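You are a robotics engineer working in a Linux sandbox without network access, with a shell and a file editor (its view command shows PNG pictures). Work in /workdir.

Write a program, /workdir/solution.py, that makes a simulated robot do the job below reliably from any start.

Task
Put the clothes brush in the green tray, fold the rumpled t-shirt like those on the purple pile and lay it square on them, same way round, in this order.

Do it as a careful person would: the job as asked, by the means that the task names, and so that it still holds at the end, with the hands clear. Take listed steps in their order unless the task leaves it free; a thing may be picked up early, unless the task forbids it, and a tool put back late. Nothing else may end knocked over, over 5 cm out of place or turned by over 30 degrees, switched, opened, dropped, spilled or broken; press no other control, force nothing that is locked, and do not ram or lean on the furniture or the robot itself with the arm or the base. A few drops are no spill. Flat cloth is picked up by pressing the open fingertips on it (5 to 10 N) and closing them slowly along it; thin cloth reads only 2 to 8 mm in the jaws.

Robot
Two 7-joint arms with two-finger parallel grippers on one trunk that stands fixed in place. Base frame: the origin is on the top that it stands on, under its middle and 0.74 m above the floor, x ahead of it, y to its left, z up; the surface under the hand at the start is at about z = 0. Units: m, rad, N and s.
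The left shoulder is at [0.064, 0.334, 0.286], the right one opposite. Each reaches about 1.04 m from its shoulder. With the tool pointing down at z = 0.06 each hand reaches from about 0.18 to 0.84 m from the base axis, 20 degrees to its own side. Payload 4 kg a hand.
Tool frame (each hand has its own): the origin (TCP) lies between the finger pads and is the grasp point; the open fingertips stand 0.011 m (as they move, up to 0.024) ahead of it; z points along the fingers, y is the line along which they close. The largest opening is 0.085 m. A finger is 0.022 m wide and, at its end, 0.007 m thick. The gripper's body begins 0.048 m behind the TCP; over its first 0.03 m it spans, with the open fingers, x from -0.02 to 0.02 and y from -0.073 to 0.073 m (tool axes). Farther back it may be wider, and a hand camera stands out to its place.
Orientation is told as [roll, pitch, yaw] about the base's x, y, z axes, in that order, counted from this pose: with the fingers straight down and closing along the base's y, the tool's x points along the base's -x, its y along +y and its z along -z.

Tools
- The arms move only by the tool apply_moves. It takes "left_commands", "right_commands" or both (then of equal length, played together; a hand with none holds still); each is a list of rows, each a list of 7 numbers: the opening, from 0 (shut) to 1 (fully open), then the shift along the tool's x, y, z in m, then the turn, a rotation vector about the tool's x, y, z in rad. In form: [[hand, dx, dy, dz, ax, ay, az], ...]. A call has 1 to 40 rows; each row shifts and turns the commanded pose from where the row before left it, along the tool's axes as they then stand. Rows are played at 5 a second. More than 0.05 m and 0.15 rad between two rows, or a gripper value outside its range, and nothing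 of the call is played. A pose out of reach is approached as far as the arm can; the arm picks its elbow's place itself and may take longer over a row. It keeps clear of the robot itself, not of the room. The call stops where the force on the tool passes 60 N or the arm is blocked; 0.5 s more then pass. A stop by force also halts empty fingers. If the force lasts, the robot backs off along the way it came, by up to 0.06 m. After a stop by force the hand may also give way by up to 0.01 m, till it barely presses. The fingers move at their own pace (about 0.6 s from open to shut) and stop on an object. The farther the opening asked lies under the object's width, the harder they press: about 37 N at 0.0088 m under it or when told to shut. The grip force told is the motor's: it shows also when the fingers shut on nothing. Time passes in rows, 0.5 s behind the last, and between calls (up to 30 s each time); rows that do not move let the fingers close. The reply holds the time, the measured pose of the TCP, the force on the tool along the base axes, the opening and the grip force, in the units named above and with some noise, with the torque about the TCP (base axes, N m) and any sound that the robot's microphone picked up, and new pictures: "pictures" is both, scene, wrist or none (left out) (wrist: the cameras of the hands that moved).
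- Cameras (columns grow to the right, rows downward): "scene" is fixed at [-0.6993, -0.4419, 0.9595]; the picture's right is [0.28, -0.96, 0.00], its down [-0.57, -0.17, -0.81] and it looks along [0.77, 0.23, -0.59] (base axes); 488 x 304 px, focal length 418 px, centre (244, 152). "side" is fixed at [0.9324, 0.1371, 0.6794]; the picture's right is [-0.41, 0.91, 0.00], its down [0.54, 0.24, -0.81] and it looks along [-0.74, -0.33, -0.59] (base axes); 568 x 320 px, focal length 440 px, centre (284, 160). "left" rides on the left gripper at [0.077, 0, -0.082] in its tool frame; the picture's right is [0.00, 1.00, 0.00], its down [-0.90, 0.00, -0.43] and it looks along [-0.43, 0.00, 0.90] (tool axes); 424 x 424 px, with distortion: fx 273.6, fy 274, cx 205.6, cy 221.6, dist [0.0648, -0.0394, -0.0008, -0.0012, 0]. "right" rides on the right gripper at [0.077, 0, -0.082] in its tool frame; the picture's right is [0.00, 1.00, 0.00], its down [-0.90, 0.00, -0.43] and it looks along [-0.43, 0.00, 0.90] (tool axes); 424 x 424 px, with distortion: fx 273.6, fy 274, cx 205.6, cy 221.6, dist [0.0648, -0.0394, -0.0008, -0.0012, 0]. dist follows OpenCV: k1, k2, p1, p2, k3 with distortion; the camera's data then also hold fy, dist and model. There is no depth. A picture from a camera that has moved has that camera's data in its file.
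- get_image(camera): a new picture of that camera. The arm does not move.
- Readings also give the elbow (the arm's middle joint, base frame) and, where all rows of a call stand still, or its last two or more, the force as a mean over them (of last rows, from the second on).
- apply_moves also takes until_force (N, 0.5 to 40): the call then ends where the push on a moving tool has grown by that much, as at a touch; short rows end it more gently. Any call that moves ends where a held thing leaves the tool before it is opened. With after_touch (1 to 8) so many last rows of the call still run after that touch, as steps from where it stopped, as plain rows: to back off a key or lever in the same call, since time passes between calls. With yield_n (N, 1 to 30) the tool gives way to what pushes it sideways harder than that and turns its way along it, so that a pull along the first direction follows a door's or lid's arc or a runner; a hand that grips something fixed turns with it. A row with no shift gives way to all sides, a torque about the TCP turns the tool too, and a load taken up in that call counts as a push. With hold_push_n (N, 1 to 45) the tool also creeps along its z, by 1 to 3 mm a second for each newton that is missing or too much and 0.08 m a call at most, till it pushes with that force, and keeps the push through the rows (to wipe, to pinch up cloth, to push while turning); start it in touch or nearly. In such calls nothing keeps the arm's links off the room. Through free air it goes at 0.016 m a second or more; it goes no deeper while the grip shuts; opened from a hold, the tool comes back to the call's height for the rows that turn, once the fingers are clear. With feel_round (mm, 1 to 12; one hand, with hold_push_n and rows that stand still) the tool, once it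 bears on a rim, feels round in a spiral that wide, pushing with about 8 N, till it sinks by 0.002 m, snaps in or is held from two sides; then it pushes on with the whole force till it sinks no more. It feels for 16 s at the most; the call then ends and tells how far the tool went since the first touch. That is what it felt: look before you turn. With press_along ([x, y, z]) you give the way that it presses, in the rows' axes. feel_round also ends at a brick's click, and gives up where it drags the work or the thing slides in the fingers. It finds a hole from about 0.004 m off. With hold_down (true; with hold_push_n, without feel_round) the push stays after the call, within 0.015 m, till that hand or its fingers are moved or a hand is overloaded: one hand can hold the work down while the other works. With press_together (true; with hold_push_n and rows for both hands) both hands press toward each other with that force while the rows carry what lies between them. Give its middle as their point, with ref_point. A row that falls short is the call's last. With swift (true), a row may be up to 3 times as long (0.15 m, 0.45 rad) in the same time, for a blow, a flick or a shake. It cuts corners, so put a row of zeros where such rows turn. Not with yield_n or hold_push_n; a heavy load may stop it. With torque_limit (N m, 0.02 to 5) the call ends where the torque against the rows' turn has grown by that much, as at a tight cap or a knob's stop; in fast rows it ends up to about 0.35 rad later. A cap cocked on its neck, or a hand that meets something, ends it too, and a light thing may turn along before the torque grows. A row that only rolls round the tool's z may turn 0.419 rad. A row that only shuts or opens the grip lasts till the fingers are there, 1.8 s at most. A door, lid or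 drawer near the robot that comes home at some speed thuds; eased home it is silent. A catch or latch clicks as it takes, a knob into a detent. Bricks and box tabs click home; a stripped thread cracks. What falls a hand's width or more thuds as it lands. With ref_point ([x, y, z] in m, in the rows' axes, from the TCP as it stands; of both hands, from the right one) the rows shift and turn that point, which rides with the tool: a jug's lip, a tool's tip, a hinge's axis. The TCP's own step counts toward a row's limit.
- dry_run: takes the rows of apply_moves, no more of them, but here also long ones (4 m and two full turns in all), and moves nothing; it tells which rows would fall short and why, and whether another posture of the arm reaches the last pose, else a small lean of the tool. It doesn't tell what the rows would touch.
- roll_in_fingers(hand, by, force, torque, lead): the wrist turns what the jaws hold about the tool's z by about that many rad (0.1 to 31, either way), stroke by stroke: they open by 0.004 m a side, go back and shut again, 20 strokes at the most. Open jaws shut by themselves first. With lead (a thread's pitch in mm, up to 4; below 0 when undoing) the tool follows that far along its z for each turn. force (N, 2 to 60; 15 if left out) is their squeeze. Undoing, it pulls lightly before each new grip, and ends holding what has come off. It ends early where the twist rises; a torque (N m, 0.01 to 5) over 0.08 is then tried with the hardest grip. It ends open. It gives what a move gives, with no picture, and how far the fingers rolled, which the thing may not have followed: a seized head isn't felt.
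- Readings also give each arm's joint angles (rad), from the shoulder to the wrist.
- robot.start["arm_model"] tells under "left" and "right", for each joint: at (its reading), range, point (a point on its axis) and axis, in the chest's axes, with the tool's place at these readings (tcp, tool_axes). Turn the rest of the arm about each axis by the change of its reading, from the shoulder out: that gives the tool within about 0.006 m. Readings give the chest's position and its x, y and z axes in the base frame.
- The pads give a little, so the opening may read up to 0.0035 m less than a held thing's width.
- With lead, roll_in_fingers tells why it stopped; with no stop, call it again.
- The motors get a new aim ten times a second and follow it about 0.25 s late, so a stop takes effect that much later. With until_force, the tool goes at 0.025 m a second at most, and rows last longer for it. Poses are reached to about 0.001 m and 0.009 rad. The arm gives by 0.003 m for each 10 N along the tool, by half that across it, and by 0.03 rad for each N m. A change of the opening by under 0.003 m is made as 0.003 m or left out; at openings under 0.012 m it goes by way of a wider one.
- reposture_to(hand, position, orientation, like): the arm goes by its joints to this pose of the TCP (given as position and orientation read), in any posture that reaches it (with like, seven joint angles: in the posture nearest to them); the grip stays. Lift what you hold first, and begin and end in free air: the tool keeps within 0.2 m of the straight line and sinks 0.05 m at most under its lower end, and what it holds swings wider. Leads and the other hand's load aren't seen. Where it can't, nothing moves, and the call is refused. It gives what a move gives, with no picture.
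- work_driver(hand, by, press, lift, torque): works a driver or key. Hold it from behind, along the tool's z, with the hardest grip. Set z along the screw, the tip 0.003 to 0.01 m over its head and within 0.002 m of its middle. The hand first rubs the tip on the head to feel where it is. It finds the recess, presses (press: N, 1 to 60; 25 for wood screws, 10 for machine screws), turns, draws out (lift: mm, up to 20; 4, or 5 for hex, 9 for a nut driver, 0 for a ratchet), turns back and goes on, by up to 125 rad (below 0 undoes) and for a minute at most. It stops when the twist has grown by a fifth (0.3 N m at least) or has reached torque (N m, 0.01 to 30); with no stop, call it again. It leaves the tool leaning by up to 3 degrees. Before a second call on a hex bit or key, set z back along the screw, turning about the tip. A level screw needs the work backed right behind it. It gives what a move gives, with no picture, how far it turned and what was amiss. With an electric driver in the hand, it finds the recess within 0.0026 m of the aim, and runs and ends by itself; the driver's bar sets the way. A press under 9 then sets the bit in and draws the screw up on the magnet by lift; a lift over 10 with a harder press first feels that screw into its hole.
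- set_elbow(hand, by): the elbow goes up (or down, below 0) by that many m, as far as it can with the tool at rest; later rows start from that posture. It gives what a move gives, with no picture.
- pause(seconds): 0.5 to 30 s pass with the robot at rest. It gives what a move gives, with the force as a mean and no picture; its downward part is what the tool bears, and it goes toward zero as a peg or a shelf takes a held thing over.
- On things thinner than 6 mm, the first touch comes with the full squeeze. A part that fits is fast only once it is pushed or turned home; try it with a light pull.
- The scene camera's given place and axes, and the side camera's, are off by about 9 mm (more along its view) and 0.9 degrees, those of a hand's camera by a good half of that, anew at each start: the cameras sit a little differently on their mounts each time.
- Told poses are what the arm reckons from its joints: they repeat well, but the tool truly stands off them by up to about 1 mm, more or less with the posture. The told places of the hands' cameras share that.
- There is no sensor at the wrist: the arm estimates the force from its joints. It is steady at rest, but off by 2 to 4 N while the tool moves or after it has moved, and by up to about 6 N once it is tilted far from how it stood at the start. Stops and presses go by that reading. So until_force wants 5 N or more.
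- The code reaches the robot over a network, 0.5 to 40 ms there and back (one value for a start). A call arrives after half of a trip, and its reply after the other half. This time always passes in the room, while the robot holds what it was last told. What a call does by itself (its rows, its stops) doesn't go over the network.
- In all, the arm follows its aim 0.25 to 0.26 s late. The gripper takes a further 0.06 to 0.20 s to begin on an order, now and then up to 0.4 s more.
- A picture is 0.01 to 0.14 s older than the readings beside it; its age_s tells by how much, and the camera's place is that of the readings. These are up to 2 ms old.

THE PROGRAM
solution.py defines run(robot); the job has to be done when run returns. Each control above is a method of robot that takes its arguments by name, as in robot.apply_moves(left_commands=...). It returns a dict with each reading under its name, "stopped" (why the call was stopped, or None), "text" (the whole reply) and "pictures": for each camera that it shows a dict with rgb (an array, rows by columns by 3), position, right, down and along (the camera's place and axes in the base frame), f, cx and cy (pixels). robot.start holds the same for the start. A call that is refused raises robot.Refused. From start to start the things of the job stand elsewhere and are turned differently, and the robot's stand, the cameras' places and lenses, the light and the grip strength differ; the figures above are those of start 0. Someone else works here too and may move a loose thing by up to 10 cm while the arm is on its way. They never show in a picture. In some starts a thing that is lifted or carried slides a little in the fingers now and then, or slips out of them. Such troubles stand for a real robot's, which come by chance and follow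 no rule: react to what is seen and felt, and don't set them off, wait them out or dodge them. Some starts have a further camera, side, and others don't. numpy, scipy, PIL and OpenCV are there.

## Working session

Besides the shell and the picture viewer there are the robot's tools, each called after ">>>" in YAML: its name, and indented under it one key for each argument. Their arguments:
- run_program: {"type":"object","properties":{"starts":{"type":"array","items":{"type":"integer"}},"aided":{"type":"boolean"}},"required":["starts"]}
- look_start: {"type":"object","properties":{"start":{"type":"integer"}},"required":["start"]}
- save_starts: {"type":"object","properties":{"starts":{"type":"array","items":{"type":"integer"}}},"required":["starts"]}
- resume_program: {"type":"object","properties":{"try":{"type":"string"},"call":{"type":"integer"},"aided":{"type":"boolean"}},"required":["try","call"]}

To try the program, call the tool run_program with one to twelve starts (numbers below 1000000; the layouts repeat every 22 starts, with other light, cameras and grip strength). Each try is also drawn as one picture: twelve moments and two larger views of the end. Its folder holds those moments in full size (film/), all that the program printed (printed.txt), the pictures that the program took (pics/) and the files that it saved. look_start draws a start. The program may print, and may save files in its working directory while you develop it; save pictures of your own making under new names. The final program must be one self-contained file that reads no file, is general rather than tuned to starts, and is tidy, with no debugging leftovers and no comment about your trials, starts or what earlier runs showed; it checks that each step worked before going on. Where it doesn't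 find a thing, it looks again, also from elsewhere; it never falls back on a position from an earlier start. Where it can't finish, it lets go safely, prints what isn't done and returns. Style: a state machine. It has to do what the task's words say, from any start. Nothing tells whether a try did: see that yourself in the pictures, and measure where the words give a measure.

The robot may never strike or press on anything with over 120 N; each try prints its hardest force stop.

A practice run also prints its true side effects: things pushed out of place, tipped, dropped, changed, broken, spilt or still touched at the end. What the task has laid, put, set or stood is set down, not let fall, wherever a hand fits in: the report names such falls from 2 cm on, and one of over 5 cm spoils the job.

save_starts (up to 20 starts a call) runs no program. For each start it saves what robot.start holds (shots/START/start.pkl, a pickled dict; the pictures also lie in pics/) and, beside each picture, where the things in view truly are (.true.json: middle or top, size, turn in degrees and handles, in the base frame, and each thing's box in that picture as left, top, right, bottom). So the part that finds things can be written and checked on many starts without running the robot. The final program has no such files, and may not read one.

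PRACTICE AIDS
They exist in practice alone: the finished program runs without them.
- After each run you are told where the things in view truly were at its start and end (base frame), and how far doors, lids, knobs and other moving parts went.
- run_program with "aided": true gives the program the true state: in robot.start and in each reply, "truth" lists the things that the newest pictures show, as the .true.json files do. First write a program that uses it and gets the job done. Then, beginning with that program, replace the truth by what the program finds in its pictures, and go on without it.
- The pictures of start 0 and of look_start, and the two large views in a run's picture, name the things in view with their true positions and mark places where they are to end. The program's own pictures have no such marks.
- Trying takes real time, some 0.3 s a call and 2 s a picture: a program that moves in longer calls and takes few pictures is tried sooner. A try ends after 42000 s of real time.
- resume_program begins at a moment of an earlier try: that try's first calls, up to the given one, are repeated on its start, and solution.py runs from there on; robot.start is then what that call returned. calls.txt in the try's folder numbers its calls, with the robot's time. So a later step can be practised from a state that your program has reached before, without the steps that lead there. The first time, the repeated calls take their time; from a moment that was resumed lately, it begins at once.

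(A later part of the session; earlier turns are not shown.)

View /workdir/tmp/wedge.png

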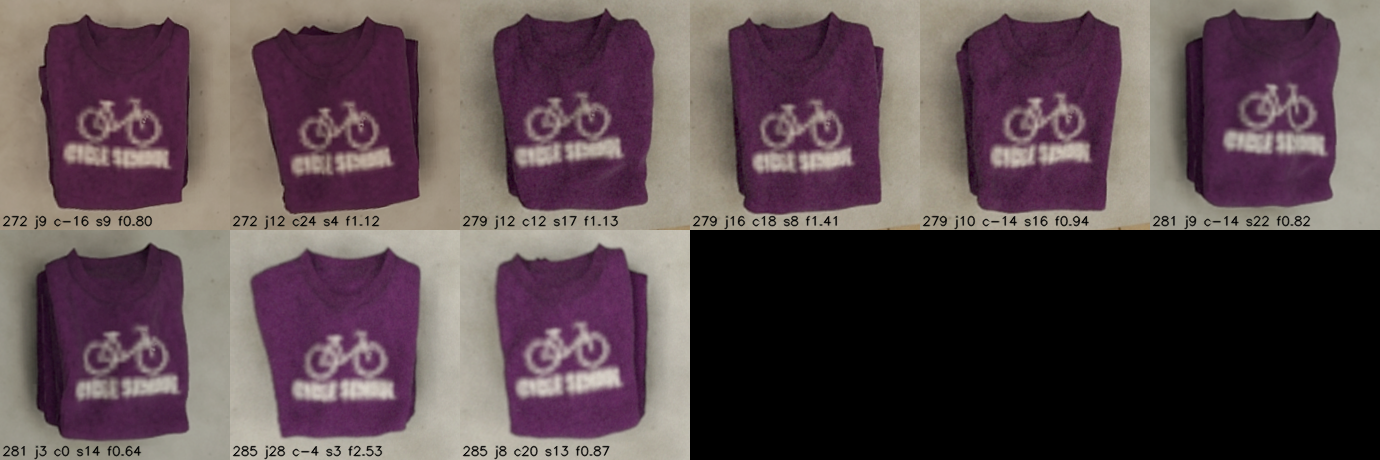

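```bash
cd /workdir && cmp solution.py dev/final_042.py && wc solution.py && ls dev dev/src && ls runs | tail -15
```

```text
  2146  13102 110677 solution.py
dev:
after.py
base.py
build.sh
exp.py
ff.py
final_041.py
final_042.py
hooks.py
kin.py
lg.sh
mock.py
mock0.py
mockall.sh
mont.py
pick.py
rect.py
rr.py
seq.py
sol_021.py
src
src_031
src_032
src_033
src_034
src_040
src_041
src_042
src_old1
src_old2
src_old3
src_old4
v10.py
v11.py
v12.py
v13.py
v14.py
v15.py
v16.py
v17.py
v18.py
v19.py
v20.py
vdbg.py
x2.py
x3.py
x4.py
x5.py
x6.py
x7.py
x8.py
x9.py
x_fold.py
xbase.py
xm.py
xr.py

dev/src:
10_geometry.py
20_arms.py
30_sight.py
40_shirt.py
45_paths.py
48_brush.py
50_plans.py
60_job.py
041_start258
041_start262
041_start263
042_start264
042_start265
042_start268
042_start272
042_start273
042_start274
042_start275
042_start279
042_start281
042_start282
042_start283
042_start285
```

```bash
cd /workdir && grep -n -i -E "start [0-9]|trial|earlier run|debug|truth|open\(|imwrite|pickle|np\.save|np\.load|TODO|layout" solution.py | head -20; sed -n 1,60p solution.py; grep -n "^class \|^def " solution.py | wc -l; grep -n "print(" solution.py
```

```text
154:def minimise(cost, guesses, spread, keep=6, rounds=16, trials=48):
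159:        steps = rng.normal(size=(len(best), trials, len(spread))) * scale * np.asarray(spread)
162:        costs = cost(tried.reshape(-1, len(spread))).reshape(len(best), trials)
906:    def falls_open(self, first, second):
1621:                opens = lie.falls_open(*(hold_point(*hold) for hold in hang))
"""Put the clothes brush in the green tray, then fold the t-shirt and lay it on its pile.

Points and directions on the table are complex numbers, x + iy in the base frame.
The job itself is the state machine `Job` at the end of this file.
"""
from dataclasses import dataclass, replace

import cv2
import numpy as np
from scipy import ndimage, stats
from scipy.spatial.transform import Rotation, Slerp


class Setback(Exception):
    """A step did not work out; the job lets go, looks again and carries on."""


# ----------------------------------------------------------------------------- plane geometry

CELL = 0.004
CORNER = -0.5 - 1.1j
GRID = CORNER + CELL * (np.arange(400)[:, None] + 1j * np.arange(550))


def unit(z):
    return z / np.maximum(np.abs(z), 1e-9)


def dot(a, b):
    return (np.conj(a) * b).real


def cross(a, b):
    """Positive where b points to the left of a."""
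    return (np.conj(a) * b).imag


def mirror(z, point, along):
    return point + along ** 2 * np.conj(z - point)


def off_segment(z, a, b):
    share = np.clip(dot(b - a, z - a) / np.maximum(np.abs(b - a) ** 2, 1e-9), 0, 1)
    return np.abs(z - a - share * (b - a))


def ramp(value, good, bad):
    """A cost that is 0 up to `good` and passes 1 at `bad`."""
    return np.clip((value - good) / (bad - good), 0, None) ** 2


def xyz(z, height):
    return np.stack(np.broadcast_arrays(np.real(z), np.imag(z), height), -1)


def flat(position):
    return position[..., 0] + 1j * position[..., 1]


def cell(z):
83
1672:                print(f"{state.__name__}: {setback}")
1680:            print(f"The arms stay where they are: {setback}")
1681:        print("Not done: " + "; ".join(self.to_do) if self.to_do else "Done.")
1903:                print(f"letting go: {setback}")
1944:            print("No room was found to fold the shirt in.")
1947:            print("The shirt could not be got to lie flat.")
2011:        print(f"Spreading the shirt again: {reason}")
2132:        print("The shirt does not lie neatly on the pile.")
```

```bash
cd /workdir && cat dev/src/60_job.py
```

```text
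# ----------------------------------------------------------------------------- the job

class Job:
    """The state machine. Each state is a method that does its step and returns the next state."""

    STEPS = "put the brush in the green tray", "fold the t-shirt", "lay it on the pile"
    MAX_SETBACKS, MAX_PINCHES = 20, 70

    def __init__(self, robot):
        self.site = Site()
        self.arms = Arms(robot, self.site)
        self.eyes = Eyes(robot, self.arms)
        self.to_do = list(self.STEPS)
        self.fallback = self.survey
        self.surveys = self.setbacks = self.pinches = 0
        self.brush = self.brush_hand = self.brush_tilt = None
        self.expected = None  # points where the shirt should be
        self.held_at = []  # where the hands last let go of it
        self.laid, self.face = None, 0  # how they laid it out, and its upper side: 1 the front, -1 the back, 0 unknown
        self.cloth = self.lies = self.lie = self.ready = self.strip = self.strategy = None
        self.hangs, self.first_side, self.first_folds, self.inset = [], 0, 0, 0.0
        self.pile_print = self.pile_mask = self.pile_vantage = None  # how the bare pile looked, and from where
        self.over_pile, self.skew = False, 0.0

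    def run(self):
        state = self.survey
        while state and self.setbacks <= self.MAX_SETBACKS:
            try:
                state = state()
            except (Setback, ValueError, IndexError) as setback:  # the last two: an outline that can't be measured
                print(f"{state.__name__}: {setback}")
                self.setbacks += 1
                self.let_go()
                state = self.fallback
        self.let_go()
        try:
            self.arms.travel({})
        except Setback as setback:
            print(f"The arms stay where they are: {setback}")
        print("Not done: " + "; ".join(self.to_do) if self.to_do else "Done.")

    # ------------------------------------------------------------------------- finding things

    def survey(self):
        """Look all round, and find the table and the things on it."""
        self.fallback = self.survey
        views = self.eyes.survey((0.3, 0.37, 0.25)[self.surveys % 3])
        self.surveys += 1
        self.site.chart(views)
        within = self.site.within()
        pile, tray = pick_out_pile(views, within), find_tray(views, within)
        if pile is None or tray is None:
            raise Setback("the pile or the tray was not found")
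        self.site.arrange(pile, tray)
        shirt, _ = self.shirt_in(views)
        self.expected, self.strategy = GRID[self.site.room > 0 if shirt is None else shirt], None
        if len(self.to_do) < 3:
            return self.inspect
        self.brush = (find_brush(views, pile.mask(0.06), PILE_HEIGHT + BRUSH_HEIGHT)
                      or find_brush(views, self.site.within(-0.01), BRUSH_HEIGHT))
        if self.brush is None:
            raise Setback("the brush was not found")
        return self.take_brush

    def follow_moves(self, view):
        """Note it if this view shows the pile or the tray in a new place."""
        pile, tray = self.site.pile, self.site.tray
        labels = view.from_above(PILE_HEIGHT)
        if np.mean(labels[pile.mask(-0.015)] == TABLE) > 0.15 and np.mean(labels[pile.mask(0.03)] == UNSEEN) < 0.2:
            moved, misfit = find_pile([view], pile.centre)
            pile = moved if misfit < 0.009 else pile
        tray = find_tray([view], self.site.within()) or tray
        if abs(pile.centre - self.site.pile.centre) + abs(tray.centre - self.site.tray.centre) > 0.012:
            self.site.arrange(pile, tray)
            self.strategy = None

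    def shirt_in(self, views):
        """The shirt's silhouette in these views (or None), and the labels that it was cut from."""
        labels = np.zeros(GRID.shape, np.uint8)
        for view in views:
            seen = np.where(view.shadow(self.site.pile, PILE_HEIGHT), UNSEEN, view.from_above(0.004))
            labels = np.where(labels == UNSEEN, seen, labels)
        found = patches(solid((labels == PURPLE) & self.site.within(0.012)), 0.012)
        return (found[0] if found else None), labels

    def see_shirt(self):
        """Look until the whole shirt has been seen."""
        views, wanted = [], self.expected
        never_seen = self.site.room < 0.012
        for _ in range(3):
            views.append(self.eyes.look(wanted, unlike=views))
            self.follow_moves(views[-1])
            shirt, labels = self.shirt_in(views)
            blind = (labels == UNSEEN) & ~never_seen & (True if shirt is None else outside(shirt) < 0.012)
            if area(blind) < 2e-4:
                break
            wanted = GRID[blind]
        if shirt is None:
            self.fallback, self.over_pile = self.take_off if self.over_pile else self.survey, False
            raise Setback("the shirt was not found")
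        self.over_pile = False
        self.cloth = Cloth(shirt, (outside(shirt) < -0.012) & np.isin(labels, (TABLE, ELSE)), labels == UNSEEN)
        self.expected = self.cloth.points
        return self.cloth

    def check_beneath(self, hand, mask, kinds, height, around):
        """Before going down: make sure that a thing is still where it was, and nothing else has come."""
        labels = self.eyes.view(hand).from_above(height)
        near, distance = (np.abs(GRID - around) < 0.09) & (labels != UNSEEN), outside(mask)
        inside, beside = near & (distance < -0.008), near & (distance > 0.02) & (self.site.room > 0.03)
        if np.isin(labels[inside], (TABLE, FLOOR)).sum() > 0.4 * inside.sum() + 10 \
                or np.isin(labels[beside], kinds).sum() > 0.25 * beside.sum() + 20:
            raise Setback("something has been moved")

    # ------------------------------------------------------------------------- the brush

    def see_brush(self):
        """The brush from close by, and the height of its back."""
        views = []
        for height in (0.46, 0.66):
            views.insert(0, self.eyes.look(self.brush.corners(0.03 * height / 0.2), height, unlike=views))
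            self.follow_moves(views[0])
            for top in (PILE_HEIGHT + BRUSH_HEIGHT, BRUSH_HEIGHT):
                within = self.site.within(-0.01) if top == BRUSH_HEIGHT else self.site.pile.mask(0.1)
                brush = find_brush(views, within, top)
                if brush and (top == BRUSH_HEIGHT or at(self.site.pile.mask(), brush.centre)):
                    self.brush = brush
                    return brush, top
        self.fallback = self.survey
        raise Setback("the brush was not found")

    def brush_in_tray(self):
        return at(self.site.tray.mask(-0.002), self.brush.corners(-0.004)).all()

    def aim_at_brush(self, hand, top):
        """From just above it: the sideways shift that centres the fingers on the brush."""
        brush, seen = self.brush, self.eyes.view(hand).from_above(top)
        wood = np.isin(seen, WOODEN) & brush.mask(0.02)
        if area(wood) > 5e-4:
            shift = 1j * brush.along * np.median(cross(brush.along, GRID[wood] - brush.centre))
            if wood[replace(brush, centre=brush.centre + shift).mask(-0.006) & (seen != UNSEEN)].mean() > 0.7:
                return shift
        raise Setback("the brush has been moved")

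    def take_brush(self):
        self.fallback = self.take_brush
        brush, top = self.see_brush()
        if self.brush_in_tray():
            return self.check_brush
        height = top - 0.009
        hand, self.brush_tilt, axes = plan_brush(self.site, brush, height)
        self.brush_hand = hand
        self.arms.travel({hand: (xyz(brush.centre, height + 0.1), axes)}, 0.072)
        self.arms.follow(self.arms.straight({hand: xyz(self.aim_at_brush(hand, top), -0.06)}, 0.03))
        self.arms.play(self.arms.straight({hand: [0, 0, -0.04]}, 0.02), until_force=8)
        self.arms.set_fingers([hand], 0.022)
        self.arms.follow(self.arms.straight({hand: [0, 0, 0.24 - height]}))
        if not 0.028 < self.arms.width(hand) < 0.052:
            raise Setback("the brush is not in the fingers")
        return self.place_brush

    def place_brush(self):
        hand = self.brush_hand
        for _ in range(3):
            tray = self.site.tray
            cost, axes = plan_into_tray(self.site, hand, self.brush_tilt)
            if cost >= UNFIT:
                raise Setback("the tray is out of reach")
            self.arms.travel({hand: (xyz(tray.centre, 0.24), axes)})
            self.brush = replace(self.brush, centre=tray.centre)
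            self.arms.follow(self.arms.straight({hand: [0, 0, -0.1]}))
            labels = self.eyes.view(hand).from_above(TRAY_HEIGHT / 2)
            if area((labels == GREEN) & ~tray.mask(0.018) & tray.mask(0.15)) < 5e-4 \
                    and area((labels == TABLE) & tray.mask(-0.018)) < 5e-4:
                break
            self.arms.rise([hand], 0.24)
            self.follow_moves(self.eyes.look(tray.corners(0.1)))
        else:
            raise Setback("the tray was not found under the brush")
        self.arms.follow(self.arms.straight({hand: [0, 0, -0.08]}, 0.025))
        self.arms.play(self.arms.straight({hand: [0, 0, -0.038]}, 0.02), until_force=5)
        self.arms.set_fingers([hand], 0.062)
        self.arms.rise([hand])
        return self.check_brush

    def check_brush(self):
        self.see_brush()
        if not self.brush_in_tray():
            raise Setback("the brush is not in the tray")
        return self.inspect

    # ------------------------------------------------------------------------- handling cloth

    def pinch(self, plan, thick=False, opening=0.04):
        """Go to a plan's first points, press the fingertips on the cloth there, and close them."""
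        if plan.cost >= UNFIT:
            raise Setback("the shirt cannot be reached for this step")
        arms, low = self.arms, plan.part(1)
        self.pinches, self.laid, self.face = self.pinches + 1, None, 0
        arms.travel(plan.part(0), opening)
        for hand, (position, _) in low.items():
            if position[2] < PILE_HEIGHT:
                self.check_beneath(hand, self.cloth.mask, (PURPLE, GREEN), 0.015 if thick else 0.005, flat(position))
        last = 0.04 if thick else 0.03
        arms.trace({hand: ([position + [0, 0, last]], [axes]) for hand, (position, axes) in low.items()}, 0.035)
        if thick:
            arms.play(arms.straight(dict.fromkeys(low, [0, 0, -last]), rows=2), until_force=8)
        else:
            arms.follow({hand: (position + np.outer([0.016, 0.007, 0], [0, 0, 1]), [axes] * 3)
                         for hand, (position, axes) in low.items()})
        self.stroke(low, 0.0, 0.002)
        self.check_grip(low)

    def stroke(self, hands, opening, rise):
        """Move the fingers slowly along the cloth to this opening, while the hands rise so far."""
        self.arms.follow(self.arms.straight(dict.fromkeys(hands, [0, 0, rise]), rows=5),
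                         {hand: np.linspace(self.arms.opening[hand], opening, 6)[1:] for hand in hands})

    def check_grip(self, hands):
        if not all(self.arms.holds(hand) for hand in hands):
            raise Setback("the cloth is not in the fingers")

    def carry(self, paths, step):
        self.arms.trace(paths, step)
        self.check_grip(paths)

    def release(self, plan):
        """Let go, stroke the pinched pleat out forwards, and take the hands away."""
        arms, hands = self.arms, list(plan.paths)
        self.held_at = [flat(arms.pose[hand][0]) for hand in hands]
        arms.set_fingers(hands, 0.024)
        arms.trace(plan.part(slice(-2, -1)), 0.016)
        arms.trace({hand: ([positions[-2] + [0, 0, 0.04], positions[-1]], axes[-2:])
                    for hand, (positions, axes) in plan.paths.items()}, 0.045)

    def lay(self, plan, thick=False, stretch=0.0):
        """Hang the shirt up and lay it out; two hands first pull it taut, by `stretch` at most."""
        arms, top = self.arms, LIFT_ROWS + 1
        self.pinch(plan, thick)
        self.expected = plan.lands
        if len(plan.paths) == 2:
            slack = (0.045 + stretch / 2) * np.clip((np.arange(len(plan.paths["left"][0])) - 1) / LIFT_ROWS, 0, 1)
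            self.carry(plan.widened(-slack).part(slice(2, top + 1)), 0.07)
            line = flat(plan.paths["left"][0][top] - plan.paths["right"][0][top])
            pull = xyz(unit(line) * (0.045 + stretch) / 2, 0)
            arms.play(arms.straight({"left": pull, "right": -pull}, 0.0025), until_force=5)
            self.check_grip(HANDS)
            plan = plan.widened(abs(flat(arms.pose["left"][0] - arms.pose["right"][0])) - abs(line) - 0.008)
        else:
            self.carry(plan.part(slice(2, top + 1)), 0.08)
        self.carry(plan.part(slice(top, -2)), 0.055)
        self.release(plan)

    def let_go(self):
        """Set down what the hands hold on a free part of the table, open them and lift them clear."""
        arms = self.arms
        for attempt in (self.carry_aside, self.set_down, lambda: arms.set_fingers(HANDS, 0.06),
                        lambda: arms.rise(HANDS, 0.2)):
            try:
                attempt()
            except Setback as setback:
                print(f"letting go: {setback}")

    def carry_aside(self):
        """If a hand is up with a load, take it to where the table is free."""
        arms = self.arms
        loaded = [hand for hand in HANDS if arms.holds(hand) and arms.pose[hand][0][2] > 0.095]
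        if not loaded:
            return
        hand = min(loaded, key=lambda hand: abs(abs(flat(arms.pose[hand][0]) - BASE[hand]) - 0.45))
        arms.set_fingers([OTHER[hand]], 0.06)
        (position, axes), places = arms.pose[hand], GRID[::4, ::4][self.site.room[::4, ::4] > 0]
        if len(self.to_do) == 3:  # the brush stays level
            turned = turn_about(2, np.angle((places - BASE[hand]) / (flat(position) - BASE[hand]))) @ axes
        else:
            turned = tool_axes(np.angle(places - BASE[hand]))
        best = np.argmin(at(self.site.ease[hand] + ramp(self.site.room, 0.2, 0.1), places)
                         + sum(posture(hand, xyz(places, height), turned)[1] for height in (0.03, 0.3))
                         + np.abs(places - flat(position)))
        place = places[best]
        arms.travel({hand: (xyz(place, 0.3), turned[best])})
        self.expected, self.held_at = Box(place, 1, 0.3, 0.3).corners(), []
        if len(self.to_do) == 3:
            self.brush = replace(self.brush, centre=place)

    def set_down(self):
        arms = self.arms
        loaded = [hand for hand in HANDS if arms.holds(hand)]
        for height, options in ((0.14, {}), (0.027, {"until_force": 6})):
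            drops = {hand: arms.pose[hand][0][2] - arms.lowest(hand, height) for hand in loaded}
            if min(drops.values(), default=0) > 0.012:
                arms.play(arms.straight({hand: [0, 0, -drop] for hand, drop in drops.items()}, 0.03), **options)

    # ------------------------------------------------------------------------- spreading the shirt

    def inspect(self):
        """See how the shirt lies, and choose what to do with it."""
        self.fallback = self.inspect
        self.to_do = list(self.STEPS[1:])
        cloth = self.see_shirt()
        self.ready = {side: lie for side in (1, -1) if (lie := cloth.ready_side(side))}
        if not self.planner().has_room():
            print("No room was found to fold the shirt in.")
            return self.survey if self.surveys < 3 else None
        if self.pinches > self.MAX_PINCHES:
            print("The shirt could not be got to lie flat.")
            return None
        return self.fold_first if self.ready and self.first_folds < 3 else self.make_out

    def make_out(self):
        """Find the shirt's parts in its silhouette, or else from how it was laid."""
        cloth, self.first_folds = self.cloth, 0
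        plain, misfit = fit_lie(cloth.mask, creased=False)
        self.lies = [cloth.trunk_lie(MIDDLE, plain.spread(MIDDLE), plain.turn)]
        if not (misfit < 0.024 and cloth.is_flat(self.lies[0], 1) and cloth.is_flat(self.lies[0], -1)):
            creased, creased_misfit = fit_lie(cloth.mask, creased=True)
            lie, misfit = (creased, creased_misfit) if creased_misfit < 0.8 * misfit else (plain, misfit)
            self.lies = [lie] if misfit < 0.016 else []
            if self.laid and area(cloth.mask) > 0.7 * area(OFF_SHIRT < 0):
                self.lies.insert(int(misfit < 0.012), cloth.trunk_lie(MIDDLE, self.laid.spread(MIDDLE), self.laid.turn))
        if self.lies:
            return self.spread
        return self.open_strip if len(self.held_at) == 1 else self.draw_out

    def planner(self):
        self.strategy = self.strategy or Strategy(self.site)
        return self.strategy

    def draw_out(self):
        """Lift the shirt by the corner farthest from where it was last held, and lay it out long."""
        cloth, held, self.hangs = self.cloth, self.held_at or [self.cloth.middle], []
        far = {tip: off_segment(tip, held[0], held[-1]) for tip in cloth.tips()}
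        grips = [replace(cloth.tip_grip(tip), doubt=30 * (max(far.values()) - far[tip])) for tip in far]
        plan = plan_draw_out(self.site, cloth.middle, grips)
        if plan.cost >= UNFIT:
            inner = GRID[outside(cloth.mask) < -0.012]
            ease = np.min([at(self.site.ease[hand], inner) for hand in HANDS], 0)
            plan = plan_draw_out(self.site, cloth.middle, [Grip(inner[ease.argmin()], 1)])
        self.lay(plan, thick=True)
        return self.inspect

    def open_strip(self):
        """Take a strip by both its ends, so that it unrolls."""
        tips = self.cloth.tips()
        ends = max(((a, b) for a in tips for b in tips), key=lambda pair: abs(pair[0] - pair[1]))
        if abs(ends[0] - ends[1]) < NECK.imag:
            return self.draw_out
        plan = plan_open_strip(self.site, self.cloth, [self.cloth.tip_grip(tip) for tip in ends])
        if plan.cost >= UNFIT:
            return self.draw_out
        self.lay(plan, stretch=0.07)
        return self.inspect

    def spread(self):
        """Take the shirt by two known parts, and lay it out flat, in the end face up."""
        for self.lie in self.lies:
            face = self.cloth.face(self.lie) or self.face
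            hang, plan = self.planner().plan_hang(self.cloth, self.lie, face, self.hangs)
            if plan.cost < UNFIT:
                self.hangs.append(hang)
                self.lay(plan, stretch=0.004 if Strategy.kind(hang) == ("hem", "hem") else 0.015)
                self.laid, turned_over = self.strategy.outcome(hang, plan.lay)
                self.face = -face if turned_over else face
                return self.inspect
        return self.draw_out

    # ------------------------------------------------------------------------- folding

    def start_over(self, reason):
        print(f"Spreading the shirt again: {reason}")
        self.held_at = []
        return self.inspect

    def fold_first(self):
        """Hang the shirt from one side's crease, and lay it with that side beneath where it can be stacked from."""
        self.first_side, plan = self.planner().plan_first_fold(self.cloth, self.ready, self.inset)
        if plan.cost >= 1.5 * HARDEST_FOLD:
            if len(self.ready) == 2:
                self.strategy.learn(self.ready[1], plan.cost)
            return self.make_out
        self.first_folds += 1
        self.pinch(plan)
        self.expected = plan.lands
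        self.strategy.vary(plan.lands)
        self.carry(plan.part(slice(2, -7)), 0.045)
        self.carry(plan.part(slice(-7, -2)), 0.03)
        self.release(plan)
        return self.check_first

    def check_first(self):
        """If the side has come out a little too wide, its crease is taken farther in next time."""
        self.fallback = self.check_first
        cloth = self.see_shirt()
        self.lie = cloth.ready_side(-self.first_side)
        if self.lie and cloth.is_folded(self.lie, self.first_side):
            return self.fold_second
        self.fallback = self.inspect
        if self.lie and (excess := cloth.excess(self.lie, self.first_side)).max() < 0.035:
            self.inset = np.clip(self.inset + 0.4 * excess.mean(), 0, 0.01)
        return self.start_over("the first side fold is off")

    def fold_second(self):
        """Fold the other side under, where the shirt lies. It makes up for the first being wide or narrow."""
        excess = self.cloth.excess(self.lie, self.first_side)
        grips = self.cloth.crease_grips(self.lie, -self.first_side, 0.6 * np.clip(excess, -0.01, 0.016))
        plan = plan_second_fold(self.site, grips["foot"].point, grips["yoke"].point, -self.first_side)
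        if plan.cost >= UNFIT:
            return self.start_over("the second side cannot be reached")
        self.pinch(plan)
        self.carry(plan.part(slice(2, -2)), 0.03)
        self.release(plan)
        return self.check_strip

    def check_strip(self):
        self.fallback = self.check_strip
        self.strip = self.see_shirt().neat_strip(1j * self.lie.turn)
        return self.stack if self.strip else self.start_over("the side folds are off")

    # ------------------------------------------------------------------------- stacking

    def see_pile(self):
        """Find the pile from close by. Its print gives its middle line, as its side faces mislead the outline."""
        views = []
        for height in (0.5, 0.6):
            views.insert(0, self.eyes.look(self.site.pile.corners(0.03), height, unlike=views))
            pile, misfit = find_pile(views, self.site.pile.centre)
            self.pile_print = print_on(pile, merged(views, PILE_HEIGHT))
            if misfit < 0.007 and self.pile_print is not None:
                aside = cross(pile.along, self.pile_print - pile.centre) - EMBLEM_ASIDE
                self.site.arrange(replace(pile, centre=pile.centre + 1j * pile.along * aside), self.site.tray)
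                self.pile_mask = stack_in(views[0], pile, 0.004) & pile.mask(0.03)
                self.pile_vantage = self.eyes.vantage
                return
        self.fallback = self.survey
        raise Setback("the pile was not found")

    def holds_all_layers(self):
        return min(map(self.arms.width, HANDS)) > 0.0042

    def stack(self):
        """Lift the strip by its cross fold, and lay it on the pile."""
        self.see_pile()
        strip = self.strip
        plan = plan_stack(self.site, strip.centre + strip.along * (strip.length / 2 - CHEST), strip.along, self.skew)
        if plan.cost >= UNFIT:
            return self.start_over("the folded shirt cannot be reached")
        self.pinch(plan, opening=0.052)
        if not self.holds_all_layers():
            self.stroke(HANDS, 0.06, -0.0035)
            self.stroke(HANDS, 0.0, 0.002)
        if not self.holds_all_layers():
            raise Setback("only the top of the folded shirt is in the fingers")
        self.over_pile = True
        self.carry(plan.part(slice(2, -2)), 0.035)
        self.release(plan)
        self.to_do = list(self.STEPS[2:])
        return self.pat_down

    def pat_down(self):
        """Press the shirt lightly, so that its layers settle."""
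        self.fallback, arms, plan = self.check_stack, self.arms, plan_pats(self.site)
        if plan.cost < HARDEST_FOLD:
            arms.travel(plan.part(0), 0.07)
            for hand, poses in plan.part(slice(1, -2)).items():
                for position, axes in zip(*poses):
                    arms.trace({hand: ([position + [0, 0, 0.04]], [axes])})
                    arms.play(arms.straight({hand: [0, 0, -0.046]}, rows=2), until_force=6)
                    arms.rise([hand], position[2] + 0.04)
            arms.rise(plan.paths, 0.2)
        return self.check_stack

    def untidiness(self, view):
        """The worst fault of the stacked shirt, as a share of what is allowed."""
        pile = self.site.pile
        stack, emblem = stack_in(view, pile, 0.012), print_on(pile, view.from_above(PILE_HEIGHT + 0.024))
        if emblem is None:
            return np.inf
        beyond = np.sort(outside(pile.mask()) * (stack & (outside(self.pile_mask) > 0.004)), axis=None)[-5]
        reach, collar, shift = flanks(stack, pile), collar_aside(view, pile), (emblem - self.pile_print) / pile.along
        jutting = reach - flanks(self.pile_mask, pile) - [collar / 2, -collar / 2]  # past the shirt's own top layer
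        return max(beyond / 0.015, jutting.max() / 0.011, abs(reach.sum() - PILE_WIDTH) / 0.025, abs(collar) / 0.023,
                   abs(shift.real) / 0.035, abs(shift.imag) / 0.023)

    def check_stack(self):
        """Do it again if the shirt lies untidily, or, early in the job, if it is only just tidy enough."""
        self.fallback = self.check_stack
        view = self.eyes.look_from(*self.pile_vantage)
        if self.untidiness(view) < (0.8 if self.pinches < self.MAX_PINCHES / 4 else 1):
            self.to_do = []
            return None
        print("The shirt does not lie neatly on the pile.")
        self.skew = np.clip(self.skew + 0.4 * collar_aside(view, self.site.pile) / CHEST, -0.07, 0.07)
        return self.take_off if self.pinches < self.MAX_PINCHES - 22 else None

    def take_off(self):
        """Lift the shirt off the pile by its middle, to fold it again."""
        self.fallback, pile = self.inspect, self.site.pile
        grips = [Grip(pile.centre - 0.03 * pile.along, pile.along * turn, PILE_HEIGHT + 0.004) for turn in (1, 1j)]
        self.over_pile, self.expected = True, GRID[self.site.room > 0.1]
        self.lay(plan_draw_out(self.site, pile.centre, grips), thick=True)
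        return self.inspect


def run(robot):
    Job(robot).run()
```

```bash
cd /workdir && cat runs/041_start245/printed.txt; ls runs/041_start245 runs/041_start245/pics | head -50; ls runs | grep -E "start(3|25|47|69|91|113|135|157|179|201|223|245)$"
```

```text
No room was found to fold the shirt in.
No room was found to fold the shirt in.
No room was found to fold the shirt in.
Not done: fold the t-shirt; lay it on the pile
runs/041_start245:
calls.txt
film
film.png
pics
printed.txt
solution.py

runs/041_start245/pics:
000_left.json
000_left.png
000_right.json
000_right.png
000_scene.json
000_scene.png
000_side.json
000_side.png
005_left.json
005_left.png
006_right.json
006_right.png
012_left.json
012_left.png
013_right.json
013_right.png
018_left.json
018_left.png
019_right.json
019_right.png
022_left.json
022_left.png
023_right.json
023_right.png
030_left.json
030_left.png
031_right.json
031_right.png
034_left.json
034_left.png
035_right.json
035_right.png
043_right.json
043_right.png
047_right.json
047_right.png
059_right.json
059_right.png
068_right.json
068_right.png
074_left.json
008_start3
033_start179
039_start25
041_start245
```

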